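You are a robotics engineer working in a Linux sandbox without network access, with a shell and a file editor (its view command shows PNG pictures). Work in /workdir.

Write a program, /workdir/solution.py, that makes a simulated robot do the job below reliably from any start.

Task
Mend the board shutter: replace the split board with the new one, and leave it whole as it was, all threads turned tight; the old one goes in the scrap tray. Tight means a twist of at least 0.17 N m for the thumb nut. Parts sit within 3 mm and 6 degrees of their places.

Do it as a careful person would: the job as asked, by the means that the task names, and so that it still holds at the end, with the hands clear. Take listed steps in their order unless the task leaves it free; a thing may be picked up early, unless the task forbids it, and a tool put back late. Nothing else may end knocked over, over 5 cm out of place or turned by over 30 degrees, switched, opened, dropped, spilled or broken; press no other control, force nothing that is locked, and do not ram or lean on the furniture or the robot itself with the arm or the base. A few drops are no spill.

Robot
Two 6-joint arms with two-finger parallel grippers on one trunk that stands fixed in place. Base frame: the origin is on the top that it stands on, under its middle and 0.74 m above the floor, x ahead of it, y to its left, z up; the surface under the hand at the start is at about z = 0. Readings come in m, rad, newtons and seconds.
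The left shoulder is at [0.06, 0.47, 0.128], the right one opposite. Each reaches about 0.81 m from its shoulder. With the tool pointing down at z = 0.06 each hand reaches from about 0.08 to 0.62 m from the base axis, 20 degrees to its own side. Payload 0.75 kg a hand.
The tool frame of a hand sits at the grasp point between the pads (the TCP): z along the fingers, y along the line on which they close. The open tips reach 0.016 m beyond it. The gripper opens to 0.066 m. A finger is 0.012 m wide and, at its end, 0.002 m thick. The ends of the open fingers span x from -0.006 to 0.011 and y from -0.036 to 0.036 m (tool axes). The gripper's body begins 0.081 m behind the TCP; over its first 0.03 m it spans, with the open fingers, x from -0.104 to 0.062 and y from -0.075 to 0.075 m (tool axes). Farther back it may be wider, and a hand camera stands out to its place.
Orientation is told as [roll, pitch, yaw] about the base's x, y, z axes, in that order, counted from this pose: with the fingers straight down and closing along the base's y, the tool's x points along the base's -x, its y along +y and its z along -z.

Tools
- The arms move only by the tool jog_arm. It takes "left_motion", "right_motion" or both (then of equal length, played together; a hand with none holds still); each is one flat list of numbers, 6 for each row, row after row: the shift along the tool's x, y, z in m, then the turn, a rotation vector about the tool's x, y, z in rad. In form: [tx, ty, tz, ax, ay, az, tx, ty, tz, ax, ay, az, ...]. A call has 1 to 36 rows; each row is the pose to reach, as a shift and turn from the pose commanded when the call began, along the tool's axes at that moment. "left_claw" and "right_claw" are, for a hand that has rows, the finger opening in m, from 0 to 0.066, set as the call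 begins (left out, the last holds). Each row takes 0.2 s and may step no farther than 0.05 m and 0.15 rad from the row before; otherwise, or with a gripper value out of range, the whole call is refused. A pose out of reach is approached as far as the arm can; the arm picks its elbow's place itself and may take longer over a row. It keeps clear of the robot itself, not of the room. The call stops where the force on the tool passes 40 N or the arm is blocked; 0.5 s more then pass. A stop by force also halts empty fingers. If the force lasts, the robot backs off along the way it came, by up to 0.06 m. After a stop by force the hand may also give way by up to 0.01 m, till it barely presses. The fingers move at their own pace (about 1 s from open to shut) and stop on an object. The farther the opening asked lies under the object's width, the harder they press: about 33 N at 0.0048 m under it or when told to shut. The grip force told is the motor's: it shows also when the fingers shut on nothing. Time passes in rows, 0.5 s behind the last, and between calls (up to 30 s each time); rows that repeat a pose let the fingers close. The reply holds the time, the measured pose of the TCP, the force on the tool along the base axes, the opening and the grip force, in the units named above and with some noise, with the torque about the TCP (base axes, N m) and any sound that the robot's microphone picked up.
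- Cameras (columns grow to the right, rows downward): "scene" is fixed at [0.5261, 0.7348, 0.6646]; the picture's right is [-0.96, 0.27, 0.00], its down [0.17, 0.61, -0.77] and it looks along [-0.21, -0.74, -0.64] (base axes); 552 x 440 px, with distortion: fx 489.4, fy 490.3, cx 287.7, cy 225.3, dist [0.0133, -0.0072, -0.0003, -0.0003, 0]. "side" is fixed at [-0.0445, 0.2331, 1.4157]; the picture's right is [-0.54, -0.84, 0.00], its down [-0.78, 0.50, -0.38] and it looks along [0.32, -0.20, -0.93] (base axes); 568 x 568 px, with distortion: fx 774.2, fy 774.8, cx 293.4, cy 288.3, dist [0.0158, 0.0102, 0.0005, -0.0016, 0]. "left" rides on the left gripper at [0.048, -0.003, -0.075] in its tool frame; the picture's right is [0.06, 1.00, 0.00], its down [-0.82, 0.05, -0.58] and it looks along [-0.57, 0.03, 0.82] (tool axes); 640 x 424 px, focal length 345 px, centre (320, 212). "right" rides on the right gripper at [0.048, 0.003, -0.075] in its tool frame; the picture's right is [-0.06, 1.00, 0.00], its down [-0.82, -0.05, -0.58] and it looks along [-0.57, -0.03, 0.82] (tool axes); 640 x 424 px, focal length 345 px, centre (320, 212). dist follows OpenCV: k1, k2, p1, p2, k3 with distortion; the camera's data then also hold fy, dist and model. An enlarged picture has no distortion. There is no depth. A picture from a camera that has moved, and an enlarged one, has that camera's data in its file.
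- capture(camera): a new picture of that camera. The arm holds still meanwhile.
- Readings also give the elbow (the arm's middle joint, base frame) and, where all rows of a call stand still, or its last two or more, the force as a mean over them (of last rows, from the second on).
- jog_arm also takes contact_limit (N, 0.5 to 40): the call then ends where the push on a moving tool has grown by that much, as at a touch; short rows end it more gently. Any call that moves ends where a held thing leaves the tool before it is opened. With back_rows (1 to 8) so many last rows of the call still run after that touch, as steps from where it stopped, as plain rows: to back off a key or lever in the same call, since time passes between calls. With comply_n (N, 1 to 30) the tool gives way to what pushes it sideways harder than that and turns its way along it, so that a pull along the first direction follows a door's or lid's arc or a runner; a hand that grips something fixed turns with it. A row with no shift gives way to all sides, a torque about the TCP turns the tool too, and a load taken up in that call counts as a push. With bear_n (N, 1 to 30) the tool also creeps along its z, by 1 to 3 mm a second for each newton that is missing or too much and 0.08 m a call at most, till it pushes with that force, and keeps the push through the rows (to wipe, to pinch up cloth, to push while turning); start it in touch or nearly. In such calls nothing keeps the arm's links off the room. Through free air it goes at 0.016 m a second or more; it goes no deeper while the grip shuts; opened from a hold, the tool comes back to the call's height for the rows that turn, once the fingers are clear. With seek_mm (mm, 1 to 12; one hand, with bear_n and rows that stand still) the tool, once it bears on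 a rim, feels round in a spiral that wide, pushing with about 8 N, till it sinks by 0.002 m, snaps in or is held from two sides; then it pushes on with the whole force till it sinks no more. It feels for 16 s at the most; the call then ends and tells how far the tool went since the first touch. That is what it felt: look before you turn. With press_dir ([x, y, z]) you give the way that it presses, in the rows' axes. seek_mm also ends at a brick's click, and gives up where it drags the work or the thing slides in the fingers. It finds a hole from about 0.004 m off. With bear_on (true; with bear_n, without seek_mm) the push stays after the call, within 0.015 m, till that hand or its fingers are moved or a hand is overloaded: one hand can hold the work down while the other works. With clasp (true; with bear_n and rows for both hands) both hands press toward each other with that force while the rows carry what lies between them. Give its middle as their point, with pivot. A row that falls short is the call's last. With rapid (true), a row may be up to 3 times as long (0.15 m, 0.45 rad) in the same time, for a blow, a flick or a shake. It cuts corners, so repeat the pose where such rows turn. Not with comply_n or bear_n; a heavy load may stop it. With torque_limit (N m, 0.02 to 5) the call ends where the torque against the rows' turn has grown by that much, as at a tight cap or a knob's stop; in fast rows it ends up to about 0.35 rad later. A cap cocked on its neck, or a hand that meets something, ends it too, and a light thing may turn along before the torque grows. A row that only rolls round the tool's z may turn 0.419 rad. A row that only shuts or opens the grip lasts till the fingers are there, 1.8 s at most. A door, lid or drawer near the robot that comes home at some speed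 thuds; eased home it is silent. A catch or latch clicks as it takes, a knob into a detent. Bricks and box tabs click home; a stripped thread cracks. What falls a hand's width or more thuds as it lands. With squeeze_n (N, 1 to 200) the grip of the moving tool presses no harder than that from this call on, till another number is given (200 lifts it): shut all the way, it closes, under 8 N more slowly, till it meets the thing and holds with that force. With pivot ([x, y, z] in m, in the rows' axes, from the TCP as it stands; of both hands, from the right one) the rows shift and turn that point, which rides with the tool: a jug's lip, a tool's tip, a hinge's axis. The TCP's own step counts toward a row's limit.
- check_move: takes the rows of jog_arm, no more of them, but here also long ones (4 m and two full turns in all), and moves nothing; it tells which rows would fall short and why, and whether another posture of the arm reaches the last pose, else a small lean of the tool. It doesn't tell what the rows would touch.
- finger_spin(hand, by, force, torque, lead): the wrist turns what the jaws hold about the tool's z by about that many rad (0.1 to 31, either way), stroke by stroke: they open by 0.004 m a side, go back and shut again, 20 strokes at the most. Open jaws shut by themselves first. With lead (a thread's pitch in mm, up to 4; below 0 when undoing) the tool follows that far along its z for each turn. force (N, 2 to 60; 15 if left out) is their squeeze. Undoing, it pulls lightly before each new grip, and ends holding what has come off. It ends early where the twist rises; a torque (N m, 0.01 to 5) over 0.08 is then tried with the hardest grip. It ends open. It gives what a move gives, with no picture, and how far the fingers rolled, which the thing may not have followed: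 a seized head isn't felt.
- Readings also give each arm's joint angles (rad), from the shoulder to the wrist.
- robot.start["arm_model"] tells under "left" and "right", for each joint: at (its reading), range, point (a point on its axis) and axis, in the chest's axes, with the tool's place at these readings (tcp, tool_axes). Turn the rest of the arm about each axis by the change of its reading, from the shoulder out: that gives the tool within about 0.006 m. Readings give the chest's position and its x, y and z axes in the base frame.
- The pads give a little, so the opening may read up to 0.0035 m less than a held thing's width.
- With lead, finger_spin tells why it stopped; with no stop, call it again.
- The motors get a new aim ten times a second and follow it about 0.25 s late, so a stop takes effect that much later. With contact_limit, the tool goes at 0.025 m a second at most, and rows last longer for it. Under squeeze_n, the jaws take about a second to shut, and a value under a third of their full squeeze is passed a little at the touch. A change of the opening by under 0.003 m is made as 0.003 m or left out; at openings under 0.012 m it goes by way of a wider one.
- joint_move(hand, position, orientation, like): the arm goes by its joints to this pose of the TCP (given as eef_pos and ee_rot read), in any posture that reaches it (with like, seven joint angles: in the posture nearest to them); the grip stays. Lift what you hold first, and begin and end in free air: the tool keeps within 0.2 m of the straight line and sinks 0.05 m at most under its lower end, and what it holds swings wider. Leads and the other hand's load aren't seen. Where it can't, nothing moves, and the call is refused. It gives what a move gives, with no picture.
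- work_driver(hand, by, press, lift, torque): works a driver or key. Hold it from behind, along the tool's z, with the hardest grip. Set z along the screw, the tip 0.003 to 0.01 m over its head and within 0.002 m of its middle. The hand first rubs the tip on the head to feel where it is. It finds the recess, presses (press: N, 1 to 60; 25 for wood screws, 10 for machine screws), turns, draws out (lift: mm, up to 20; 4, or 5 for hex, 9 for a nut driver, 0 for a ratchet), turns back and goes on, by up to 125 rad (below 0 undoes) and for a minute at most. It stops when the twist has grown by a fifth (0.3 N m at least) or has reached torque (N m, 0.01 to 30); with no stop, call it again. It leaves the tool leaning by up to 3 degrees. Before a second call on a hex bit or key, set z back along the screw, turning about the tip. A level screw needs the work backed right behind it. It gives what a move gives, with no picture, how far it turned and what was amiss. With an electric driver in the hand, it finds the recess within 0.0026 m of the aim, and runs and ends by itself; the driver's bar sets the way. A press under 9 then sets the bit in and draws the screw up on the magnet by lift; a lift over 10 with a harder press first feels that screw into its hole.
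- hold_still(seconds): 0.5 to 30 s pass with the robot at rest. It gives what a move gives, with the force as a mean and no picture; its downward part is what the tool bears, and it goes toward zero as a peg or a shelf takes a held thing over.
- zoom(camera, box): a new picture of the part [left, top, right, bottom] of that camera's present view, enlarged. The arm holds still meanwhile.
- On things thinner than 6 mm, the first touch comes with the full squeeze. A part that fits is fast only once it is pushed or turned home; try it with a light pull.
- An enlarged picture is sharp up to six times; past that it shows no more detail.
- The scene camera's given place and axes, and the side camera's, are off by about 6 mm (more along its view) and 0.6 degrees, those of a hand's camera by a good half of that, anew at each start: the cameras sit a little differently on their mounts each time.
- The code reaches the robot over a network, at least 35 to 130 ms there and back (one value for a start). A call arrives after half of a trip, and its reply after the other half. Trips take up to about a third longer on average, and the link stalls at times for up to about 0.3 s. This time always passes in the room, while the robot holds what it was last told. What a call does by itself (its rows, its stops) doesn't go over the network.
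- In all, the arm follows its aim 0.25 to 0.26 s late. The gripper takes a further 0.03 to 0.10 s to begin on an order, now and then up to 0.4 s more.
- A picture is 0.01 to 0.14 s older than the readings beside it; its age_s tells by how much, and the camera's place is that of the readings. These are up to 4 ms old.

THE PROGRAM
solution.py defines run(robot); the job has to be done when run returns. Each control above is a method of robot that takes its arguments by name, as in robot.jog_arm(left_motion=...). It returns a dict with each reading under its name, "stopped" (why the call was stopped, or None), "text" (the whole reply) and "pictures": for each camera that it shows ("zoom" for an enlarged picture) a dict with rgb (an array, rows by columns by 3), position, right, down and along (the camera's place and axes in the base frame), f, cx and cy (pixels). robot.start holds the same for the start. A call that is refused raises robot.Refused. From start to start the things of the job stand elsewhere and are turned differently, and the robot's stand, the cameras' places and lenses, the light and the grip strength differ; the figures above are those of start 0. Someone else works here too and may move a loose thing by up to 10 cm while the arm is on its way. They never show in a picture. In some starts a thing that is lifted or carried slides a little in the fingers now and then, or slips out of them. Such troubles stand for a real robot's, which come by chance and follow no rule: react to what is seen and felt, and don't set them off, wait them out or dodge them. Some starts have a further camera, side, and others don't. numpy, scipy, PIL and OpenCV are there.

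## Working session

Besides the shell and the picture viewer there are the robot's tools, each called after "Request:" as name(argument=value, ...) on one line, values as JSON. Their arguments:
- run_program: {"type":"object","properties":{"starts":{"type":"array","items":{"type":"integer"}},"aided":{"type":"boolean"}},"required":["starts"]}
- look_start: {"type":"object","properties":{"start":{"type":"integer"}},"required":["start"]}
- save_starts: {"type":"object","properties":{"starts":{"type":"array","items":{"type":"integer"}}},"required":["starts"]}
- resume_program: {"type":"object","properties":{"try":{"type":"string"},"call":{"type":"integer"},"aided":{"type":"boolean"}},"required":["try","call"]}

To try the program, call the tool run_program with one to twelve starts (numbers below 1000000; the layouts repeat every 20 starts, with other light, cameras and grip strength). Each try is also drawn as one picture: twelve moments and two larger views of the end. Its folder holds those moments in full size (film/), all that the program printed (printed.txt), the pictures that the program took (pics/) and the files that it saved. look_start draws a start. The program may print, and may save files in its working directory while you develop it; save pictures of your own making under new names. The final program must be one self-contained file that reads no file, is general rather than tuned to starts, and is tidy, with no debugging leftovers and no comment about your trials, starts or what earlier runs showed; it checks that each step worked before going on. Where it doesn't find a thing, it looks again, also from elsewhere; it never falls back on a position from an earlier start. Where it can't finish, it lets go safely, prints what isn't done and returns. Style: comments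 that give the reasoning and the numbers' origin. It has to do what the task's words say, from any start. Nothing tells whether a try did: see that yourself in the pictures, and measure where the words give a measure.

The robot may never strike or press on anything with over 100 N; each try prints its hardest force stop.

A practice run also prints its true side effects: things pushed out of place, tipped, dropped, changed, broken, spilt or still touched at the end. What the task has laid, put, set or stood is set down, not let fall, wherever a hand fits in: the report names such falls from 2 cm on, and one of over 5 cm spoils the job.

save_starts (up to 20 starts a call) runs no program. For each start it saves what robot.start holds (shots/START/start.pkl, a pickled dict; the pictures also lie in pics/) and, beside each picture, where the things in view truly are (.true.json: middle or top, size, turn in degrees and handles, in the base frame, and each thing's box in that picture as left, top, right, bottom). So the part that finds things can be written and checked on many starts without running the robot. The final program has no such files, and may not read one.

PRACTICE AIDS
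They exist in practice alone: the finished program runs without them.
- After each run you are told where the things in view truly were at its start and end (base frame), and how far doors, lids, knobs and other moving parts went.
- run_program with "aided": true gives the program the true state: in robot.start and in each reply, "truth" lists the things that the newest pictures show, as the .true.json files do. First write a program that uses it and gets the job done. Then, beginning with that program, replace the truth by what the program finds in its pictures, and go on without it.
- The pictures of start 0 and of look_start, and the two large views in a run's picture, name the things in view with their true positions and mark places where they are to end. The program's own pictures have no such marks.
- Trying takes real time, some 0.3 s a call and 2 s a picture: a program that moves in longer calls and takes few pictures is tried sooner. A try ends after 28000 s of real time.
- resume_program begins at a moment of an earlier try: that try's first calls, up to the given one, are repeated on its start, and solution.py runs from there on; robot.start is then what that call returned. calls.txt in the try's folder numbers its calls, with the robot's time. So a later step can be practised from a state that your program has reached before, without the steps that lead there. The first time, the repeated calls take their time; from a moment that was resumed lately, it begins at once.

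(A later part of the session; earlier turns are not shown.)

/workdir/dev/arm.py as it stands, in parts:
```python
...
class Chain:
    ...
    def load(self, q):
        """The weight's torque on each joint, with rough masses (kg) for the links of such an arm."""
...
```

View /workdir/v/m.png

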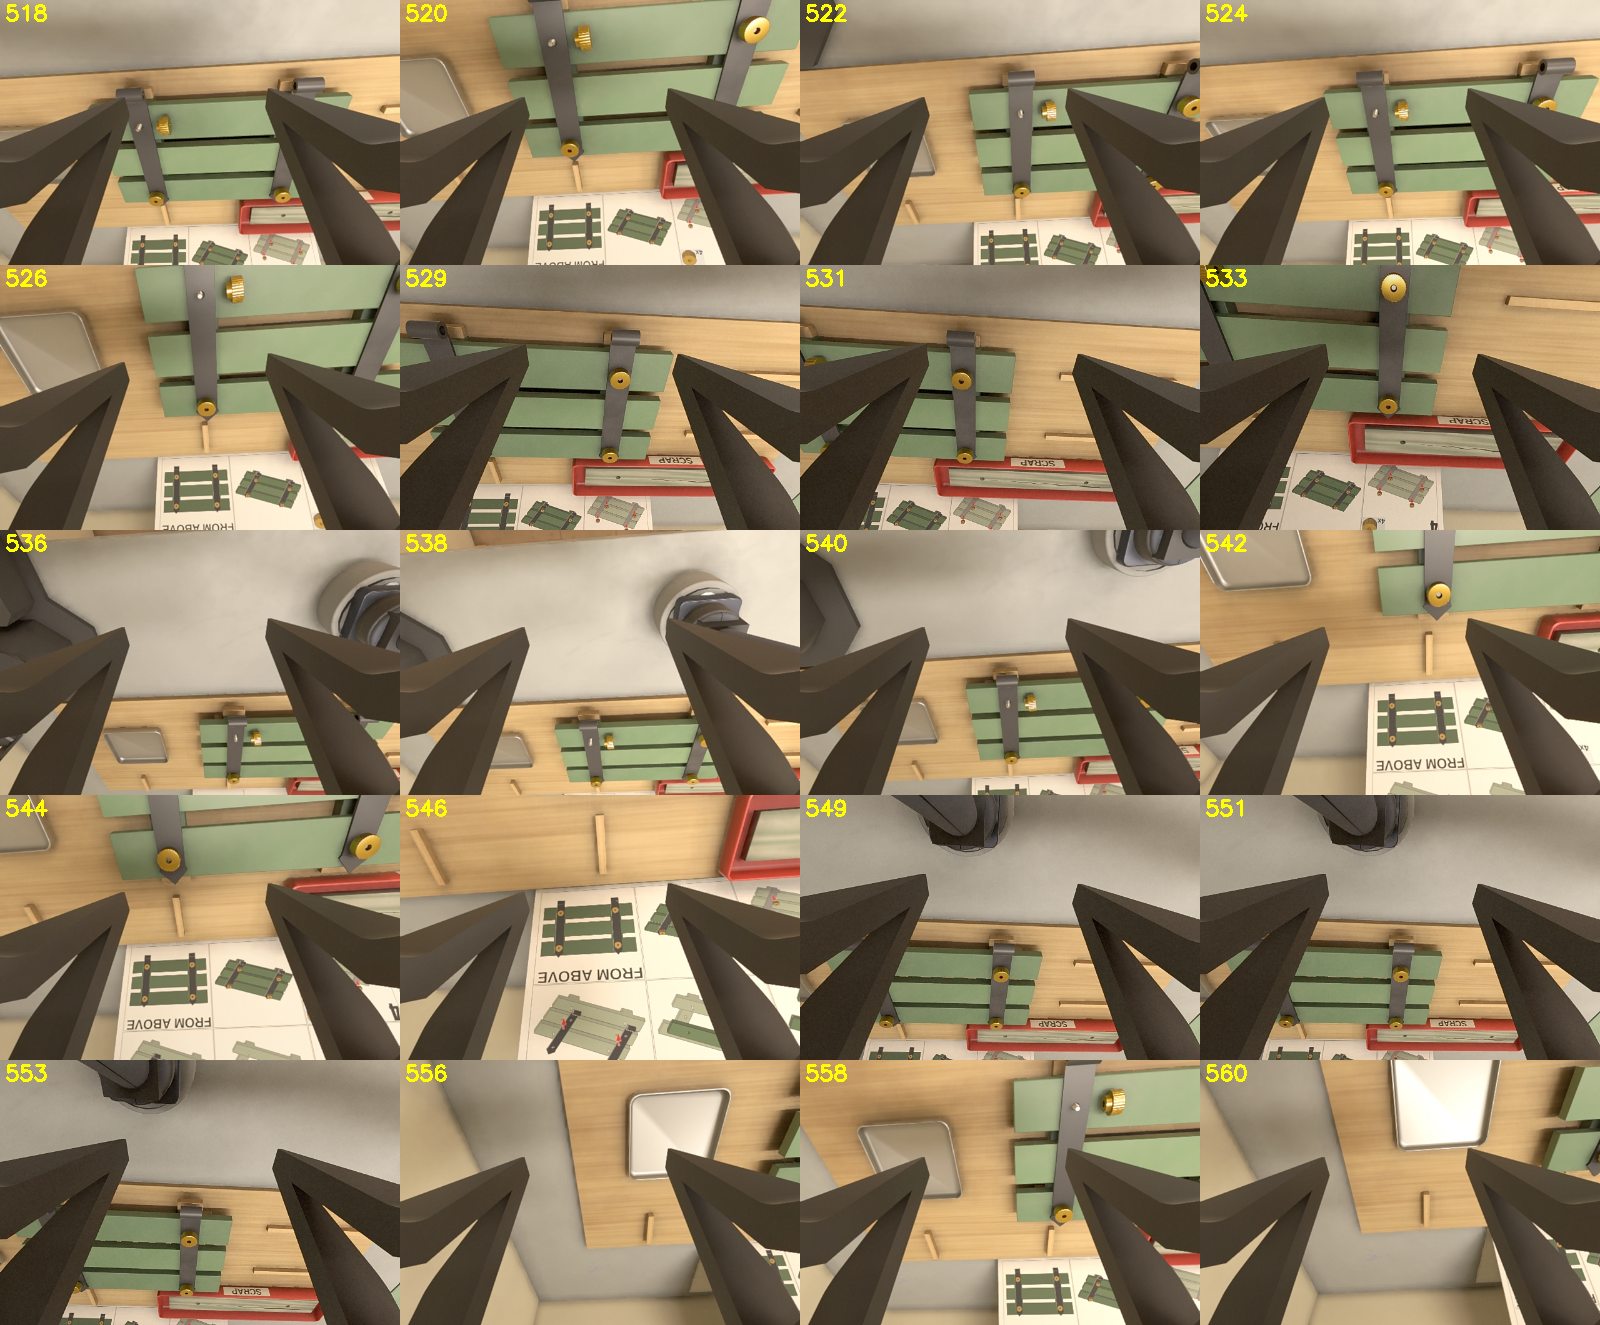

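```bash
cd /workdir; sed -n '455,505p' runs/028_start52/calls.txt | awk '{printf "%s:%s:%s ", $1,$2,substr($4,1,3)}'; echo; grep -v -E "s (jog_arm|capture|zoom)$" runs/028_start52/calls.txt | tail -8 | cut -c1-200; cat > pics.py <<'E'
import glob,cv2,numpy as np,sys
def pics(run):
    calls=[l.split() for l in open(f'/workdir/runs/{run}/calls.txt') if l[0].isdigit()]
    pc=[int(c[0]) for c in calls if c[3].rstrip(':,') in('capture','zoom')]
    files=sorted((f for f in glob.glob(f'/workdir/runs/{run}/pics/*.png') if not f.split('/')[-1].startswith('000')),key=lambda f:int(f.split('/')[-1].split('_')[0]))
    assert len(pc)==len(files),(len(pc),len(files))
    return dict(zip(pc,files))
if __name__=='__main__':
    P=pics(sys.argv[1]); a,b=int(sys.argv[2]),int(sys.argv[3]); ims=[]
    for c,f in P.items():
        if a<=c<=b:
            im=cv2.imread(f); im=(255*(im/255.)**.7).astype(np.uint8); im=cv2.resize(im,(400,265)); cv2.putText(im,str(c),(5,20),0,.7,(0,255,255),2); ims.append(im)
    while len(ims)%4: ims.append(ims[0]*0)
    cv2.imwrite('/workdir/v/m.png',np.vstack([np.hstack(ims[i:i+4]) for i in range(0,len(ims),4)]))
E
python3 pics.py 028_start52 465 516
```

```text
455:980.7:jog 456:984.5:jog 457:990.4:jog 458:994.3:jog 459:999.8:jog 460:1003.6:jog 461:1004.8:jog 462:1007.6:jog 463:1011.0:jog 464:1012.2:jog 465:1013.3:jog 466:1014.5:jog 467:1015.6:jog 468:1016.4:jog 469:1018.2:jog 470:1020.3:jog 471:1020.4:cap 472:1023.8:jog 473:1023.9:cap 474:1025.5:jog 475:1026.6:jog 476:1027.8:jog 477:1029.0:jog 478:1030.7:jog 479:1031.9:jog 480:1034.0:jog 481:1034.1:cap 482:1037.9:jog 483:1037.9:cap 484:1039.3:jog 485:1041.7:jog 486:1044.5:jog 487:1044.5:cap 488:1046.9:jog 489:1047.0:cap 490:1049.5:jog 491:1049.5:cap 492:1055.9:jog 493:1056.0:cap 494:1058.4:jog 495:1058.4:cap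 496:1060.9:jog 497:1061.0:cap 498:1071.0:jog 499:1071.0:cap 500:1073.5:jog 501:1073.6:cap 502:1076.2:jog 503:1076.2:cap 504:1086.2:jog 505:1091.8:jog 
```

View /workdir/v/m.png

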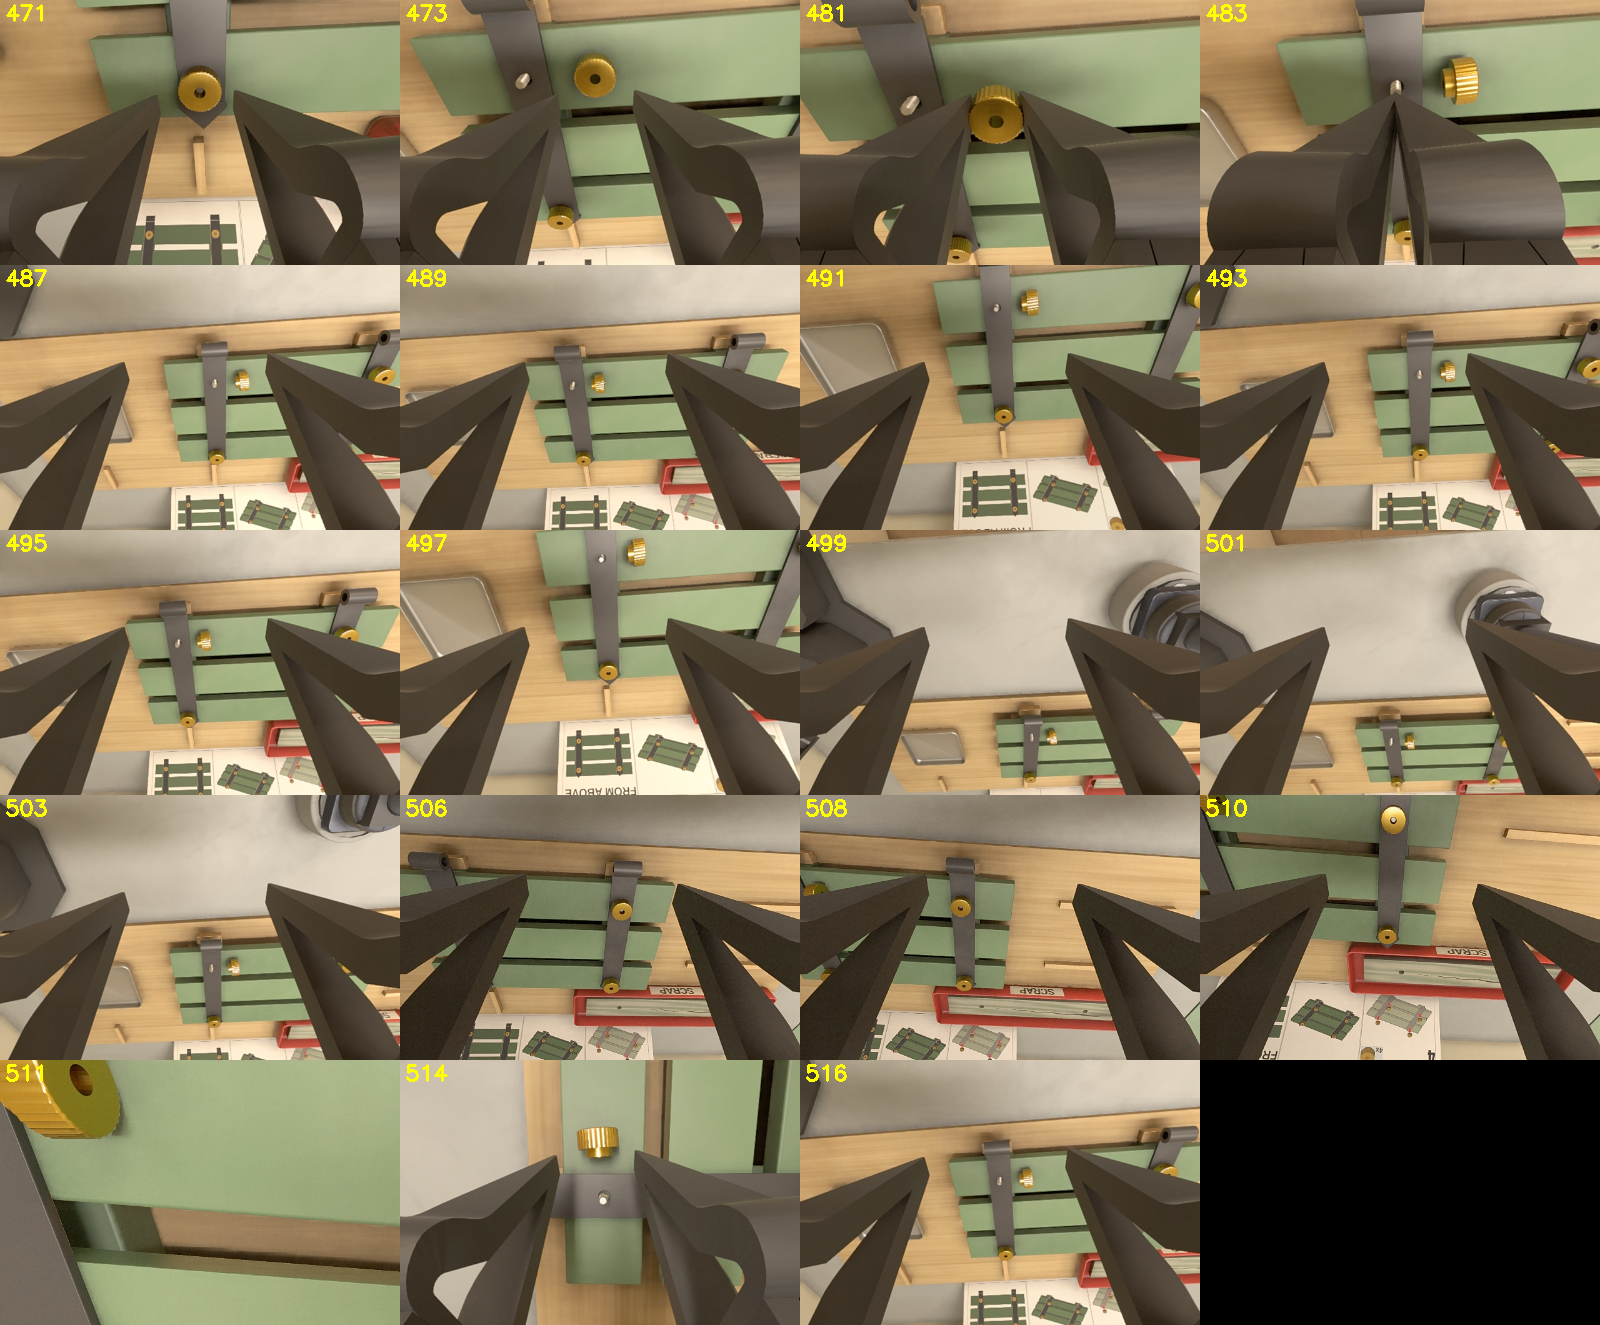

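```bash
cd /workdir; cat > s52.py <<'E'
from dev.off import *
from pics import pics
import json,os
import dev.arm; dev.arm.mm=mm
P=pics('028_start52')
def pic(c):
    j=json.load(open(P[c][:-4]+'.json')); j['rgb']=cv2.imread(P[c])[:,:,::-1]; return j
if __name__=='__main__':
    print({k:v for k,v in pic(483).items() if k!='rgb'})
    ims=[]
    for c,(u,v),r in ((483,(420,128),50),(514,(316,130),50),(491,(368,60),30),(487,(387,185),25),(489,(318,187),25),(526,(376,38),30)):
        im=cv2.imread(P[c]); im=cv2.copyMakeBorder(im,r,r,r,r,0)[v:v+2*r,u:u+2*r]
        ims.append(cv2.resize((255*(im/255.)**.7).astype(np.uint8),(500,500),interpolation=cv2.INTER_CUBIC))
    cv2.imwrite('v/m.png',np.vstack([np.hstack(ims[:3]),np.hstack(ims[3:])]))
E
python3 s52.py
```

```text
{'position': [0.1815, -0.1566, 0.1669], 'right': [0.0443, 0.9989, -0.0157], 'down': [0.8159, -0.0271, 0.5776], 'along': [0.5766, -0.0384, -0.8162], 'f': 344.8, 'cx': 320.0, 'cy': 212.0, 'age_s': 0.033}
```

View /workdir/v/m.png

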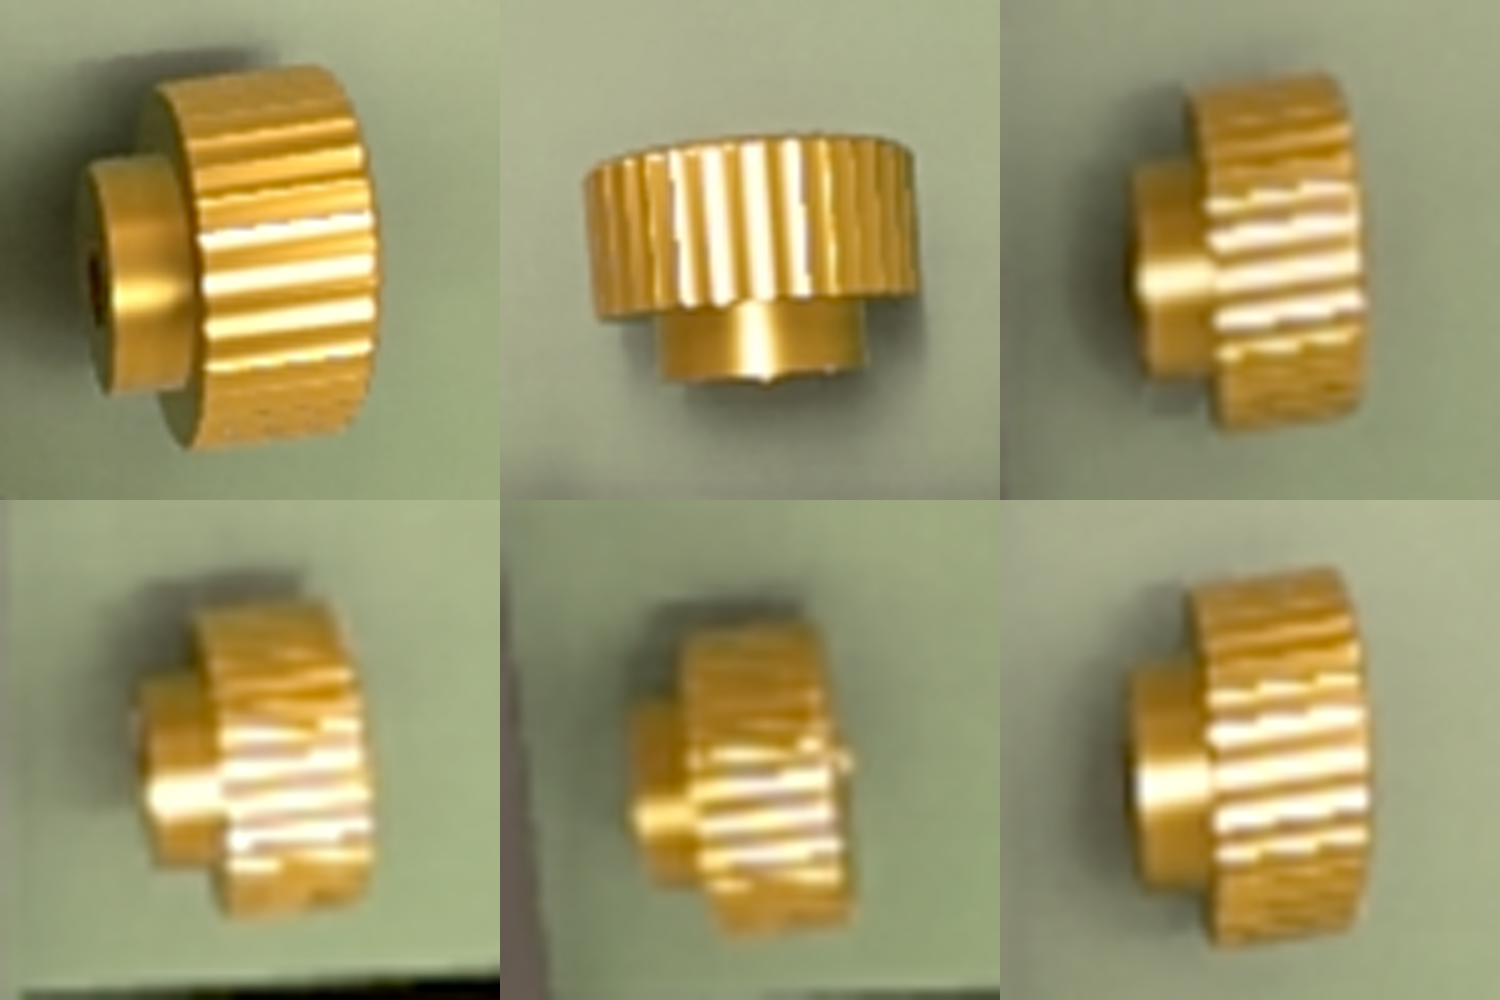

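Request:
save_starts(starts=[52])

```text
shots/52: start.pkl, pics/000_scene.true.json, pics/000_right.true.json, pics/000_left.true.json, pics/000_side.true.json
```

```bash
cd /workdir; ls; wc -l dev/*.py solution.py; cat mk
```

```text
build.py
ck
dev
dev_v1
dev_v2
dev_v2b
dev_v3
dev_v4
ed.py
mk
mont.py
pics
pics.py
rep.py
runs
s52.py
shots
solution.py
solution_v1.py
solution_v2.py
solution_v4.py
start0
v
   336 dev/arm.py
    31 dev/base0.py
    28 dev/e1.py
   208 dev/eyes.py
    71 dev/fingerfit.py
   110 dev/geom.py
     9 dev/head.py
   461 dev/job.py
    44 dev/kinfit0.py
    13 dev/link.py
    28 dev/link_dev.py
    15 dev/off.py
    51 dev/posefit0.py
    20 dev/run.py
    37 dev/run_dev.py
   181 dev/shapes.py
    55 dev/tools.py
    14 dev/view0.py
   368 dev/vision.py
    29 dev/x2.py
    21 dev/x3.py
    52 dev/x4.py
    37 dev/x5.py
    63 dev/x_common.py
  1660 solution.py
  3942 total
python3 build.py ${1:-dev}
```

```bash
cd /workdir; cat dev/shapes.py
```

```text
from dev.vision import *


# ---------------------------------------------------------------- the parts
# Sizes are those of the real parts. Each part's origin lies on its underside. The job's frame is the shutter's:
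# origin on the table under its middle, y along the boards. A shape tells its outline, boxes that it fills, covers
# (boxes that hide its own outline), its top's height and the turn after which it looks the same (0 if round).
# A loose part also tells its weight in N, its grips, and rolls: ways in which it may lie after a fall.

JIG_TOP, LEDGE_TOP, BOARD_TOP, STRAP_TOP, STUD_TOP, DOWEL_TOP = 0.012, 0.030, 0.044, 0.048, 0.059, 0.040
STUD_X, STUD_Y = 0.071, 0.105  # studs at (+-x, +-y), dowels and the boards' holes at (0, +-y)
TIP = 0.016  # the fingertips' reach beyond the TCP
PADS = pose((0.0034, 0, 0.011))  # the middle of what the pads touch, in tool axes


def box(x, y, z, margin=0.0):
    """A box from three ranges; a single number is a range about zero."""
    ranges = np.array([(-r, r) if np.isscalar(r) else r for r in (x, y, z)], float)
    return ranges.T + np.outer((-1, 1), (margin, margin, 0))


class Grip:
    """A way to take a part: the tool's pose in its axes, its width between the pads, and a cost that is 0 for
    the best way. A round part may be taken with any spin about its axis."""

    def __init__(self, T, width, cost, spin=0.0):
        self.T, self.width, self.cost, self.spin = T, width, cost, spin
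        self.opening = min(width + 0.012, 0.064)  # a board's fingers then have 4 mm to spare in the 16 mm gaps

    def aim(self, T):
        """The tool's pose for a part at T. A tilt under 0.06 rad is within what a picture gets wrong."""
        return (levelled(T) if tilt_of(T) < 0.06 else T) @ flat(0, 0, 0, self.spin) @ self.T


def bar_grips(axes, width, thickness, places, reaches):
    """Grips from each of a bar's four sides. axes lie in its middle with x along it; places along it and the tips'
    reaches past the near face are listed best first."""
    sizes = (width, thickness)
    return [Grip(axes @ pose(R=rot((side * np.pi / 2, 0, 0))) @ tool_at(x, 0, sizes[1 - side % 2] / 2 + TIP - reach),
                 sizes[side % 2], 40 * abs(x - places[0]) + rank)
            for side in range(4) for x in places for rank, reach in enumerate(reaches)]


class Frame:
    """The two sound boards, which stay on the ledges, and their studs."""
    top, period, rolls = BOARD_TOP, np.pi, ()
    painted = [box((x - 0.0275, x + 0.0275), 0.17, (LEDGE_TOP, BOARD_TOP)) for x in (-STUD_X, STUD_X)]
    ledges = [box(0.0985, (y - 0.025, y + 0.025), (JIG_TOP, LEDGE_TOP)) for y in (-STUD_Y, STUD_Y)]
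    studs = [box((x, x), (y, y), (BOARD_TOP, STUD_TOP), 0.003) for x in (-STUD_X, STUD_X) for y in (-STUD_Y, STUD_Y)]
    boxes = [b - (0, 0, 0.001) for b in painted + ledges] + studs
    covers = [box((x - 0.026, x + 0.026), 0.168, (0.031, 0.043)) for x in (-STUD_X, STUD_X)]
    covers += [box(0.0435, (y - 0.026, y + 0.026), (0.02, 0.032)) for y in (-STUD_Y, STUD_Y)]

    def outline(self, edges, eye, f):
        for lo, hi in self.painted:
            edges.slab(eye, f, lo, hi, 'green', 0.0001, 0.001, creases=True)


class NuttedFrame(Frame):
    """The same with the nuts on. While the hand's pose is still centimetres unsure, they keep a strap's edge from
    passing for the boards' ends."""

    def outline(self, edges, eye, f):
        super().outline(edges, eye, f)
        for x in (-STUD_X, STUD_X):
            for y in (-STUD_Y, STUD_Y):
                edges.rod(eye, (x, y, STRAP_TOP + 0.004), (x, y, STRAP_TOP + 0.0153), 0.0123, 'gold', 0.0005)


class Board:
    top, period, weight = 0.014, np.pi, 1.5
    rolls = [(0, angle, 0) for angle in (0.35, 0.7, 1.2)]
    boxes, covers = [box(0.0275, 0.17, (0.0005, 0.0145), 0.001)], ()
    # Best taken with its middle between the pads; off balance, it would swivel if the grip gave.
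    grips = [grip for yaw in (np.pi / 2, -np.pi / 2)
             for grip in bar_grips(flat(0, 0, 0.007, yaw), 0.055, 0.014, (0.004, 0.02, -0.012, 0.04), (0.011, 0.007))]

    def __init__(self, kind):
        self.kind = kind

    def outline(self, edges, eye, f):
        edges.slab(eye, f, (-0.0275, -0.17, 0), (0.0275, 0.17, self.top), self.kind, 0.00015, 0.001)
        for y in (-STUD_Y, STUD_Y):
            edges.ring((0, y, self.top), 0.005, 'dark', 0.0003)


class Strap:
    """The origin lies midway between the holes, x runs from the barrel to the arrow head."""
    top, period, weight = 0.004, 2 * np.pi, 3.0
    rolls = [(angle, 0, 0) for angle in (-1.5, -1.0, -0.5, 0.5, 1.0, 1.5, np.pi)]
    boxes = [box((-0.128, 0.106), 0.017, (0.0005, 0.005), 0.001), box((-0.128, -0.11), 0.015, (0.0005, 0.018), 0.001)]
    covers = [box((-0.127, -0.111), 0.014, (0.005, 0.015))]
    # Best taken about where it balances; there the tips can reach 4 mm under it, into the gap between two boards.
    grips = bar_grips(flat(0, 0, 0.002), 0.030, 0.004, -0.0325 + np.array((0, 4, -4, 9, -9, 16, -16)) * MM,
                      (0.008, 0.0055))

    def outline(self, edges, eye, f):
        edges.rod(eye, (-0.119, -0.015, 0.009), (-0.119, 0.015, 0.009), 0.009, 'iron', 0.0003, 8)
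        edges.omit(eye, *box((-0.117, 0.1), 0.017, (-0.001, 0.005)))  # iron doesn't show against iron
        front, back = (self.top, 0) if eye[2] > self.top / 2 else (0, self.top)
        for s in (-1, 1):
            for a, b in (((-0.108, 0.015), (0.082, 0.015)), ((0.090, 0.0155), (0.104, 0.002))):
                a, b = np.multiply((a, b), (1, s))
                out = np.r_[unit(((a - b)[1] * s, (b - a)[0] * s)), 0]
                z, sigma = (back, 0.0003) if (eye[:2] - a) @ out[:2] > 0 else (front, 0.0001)
                edges.line((*a, z), (*b, z), out, 'iron', sigma)
        for x in (-STUD_X, STUD_X):
            edges.ring((x, 0, front), 0.0038, 'rim', 0.0002, 10)


class Nut:
    """A knurled head on a narrower collar, 4 mm high."""
    top, period, weight = 0.016, 0, 0.5
    rolls = [(0, angle, 0) for angle in (0.7, np.pi / 2, 2.3, np.pi)]
    boxes, covers = [box(0.0125, 0.0125, (0.0005, 0.016), 0.001)], ()
    grips = [Grip(pose((0, 0, 0.01), rot((0, pitch * DEG, 0))) @ tool_at(0, 0, z), 0.0235, rank, spin * DEG)
             for pitch in (0, 30, -30, 60, -60, 90, -90, 120, -120, 150, -150)
             for spin in range(0, 360, 45) for rank, z in enumerate((0.0095, 0.0125))]

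    def outline(self, edges, eye, f):
        edges.rod(eye, (0, 0, 0.004), (0, 0, 0.0153), 0.0123, 'gold', 0.00015)
        if not -0.02 < eye[2] < 0.036:  # seen from the side, the hole is a mere slit
            edges.ring((0, 0, self.top * (eye[2] > 0)), 0.00333, 'dark', 0.0001)
        if eye[2] < 0.03:
            edges.ring((0, 0, 0), 0.009, 'rim', 0.0004)


def basin(x, y, height):
    """The floor and the walls of an open box."""
    walls = [box((s * x, s * x), y, (0, height), 0.002) for s in (-1, 1)]
    walls += [box(x, (s * y, s * y), (0, height), 0.002) for s in (-1, 1)]
    return [box(x, y, (0, 0.002))] + walls


class Tray:
    top, period, rolls = 0.030, np.pi, ()
    boxes, covers = basin(0.048, 0.1905, top), ()

    def outline(self, edges, eye, f):
        edges.slab(eye, f, (-0.05, -0.1925, 0), (0.05, 0.1925, self.top), 'red', 0.001, 0.003, 0.012)


class Dish:
    top, period, rolls = 0.014, np.pi / 2, ()
    boxes, covers = basin(0.058, 0.058, top), ()

    def outline(self, edges, eye, f):
        edges.slab(eye, f, (-0.06, -0.06, 0.006), (0.06, 0.06, self.top), 'steel', 0.001, 0.001, 0.012)


class Rests:
    """The two sticks on the jig that are meant for the straps."""
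    top, period, rolls = 0.008, np.pi, ()
    boxes, covers = [box((x - 0.005, x + 0.005), 0.085, (0, 0.008)) for x in (-0.06, 0.06)], ()

    def outline(self, edges, eye, f):
        for lo, hi in self.boxes:
            edges.slab(eye, 0, lo, hi, 'pale', 0.0005, 0, 0.001)


class Thing:
    """A part or fixture: its shape, its pose as last known (None while it isn't), its place in the shutter, and
    where it may be laid meanwhile: a support, and a spot in that support's axes."""

    def __init__(self, name, shape, place=None, support=None, spot=None):
        self.name, self.shape, self.place, self.support, self.spot = name, shape, place, support, spot
        self.T = None
        self.turned, self.tight = 0.0, False  # of a nut: how far it has been screwed on, and whether to the full twist

    @property
    def rest(self):
        return self.support.T @ self.spot

    def points(self, T):
        """Points 10 mm apart at most all over the thing, were it at T."""
        grids = [np.meshgrid(*(np.linspace(a, b, int((b - a) / 0.01) + 2) for a, b in zip(*box)))
                 for box in self.shape.boxes]
        return apply(T, np.concatenate([np.stack(grid, -1).reshape(-1, 3) for grid in grids]))

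    def middle(self):
        return apply(self.T, (0, 0, self.shape.top / 2))
```

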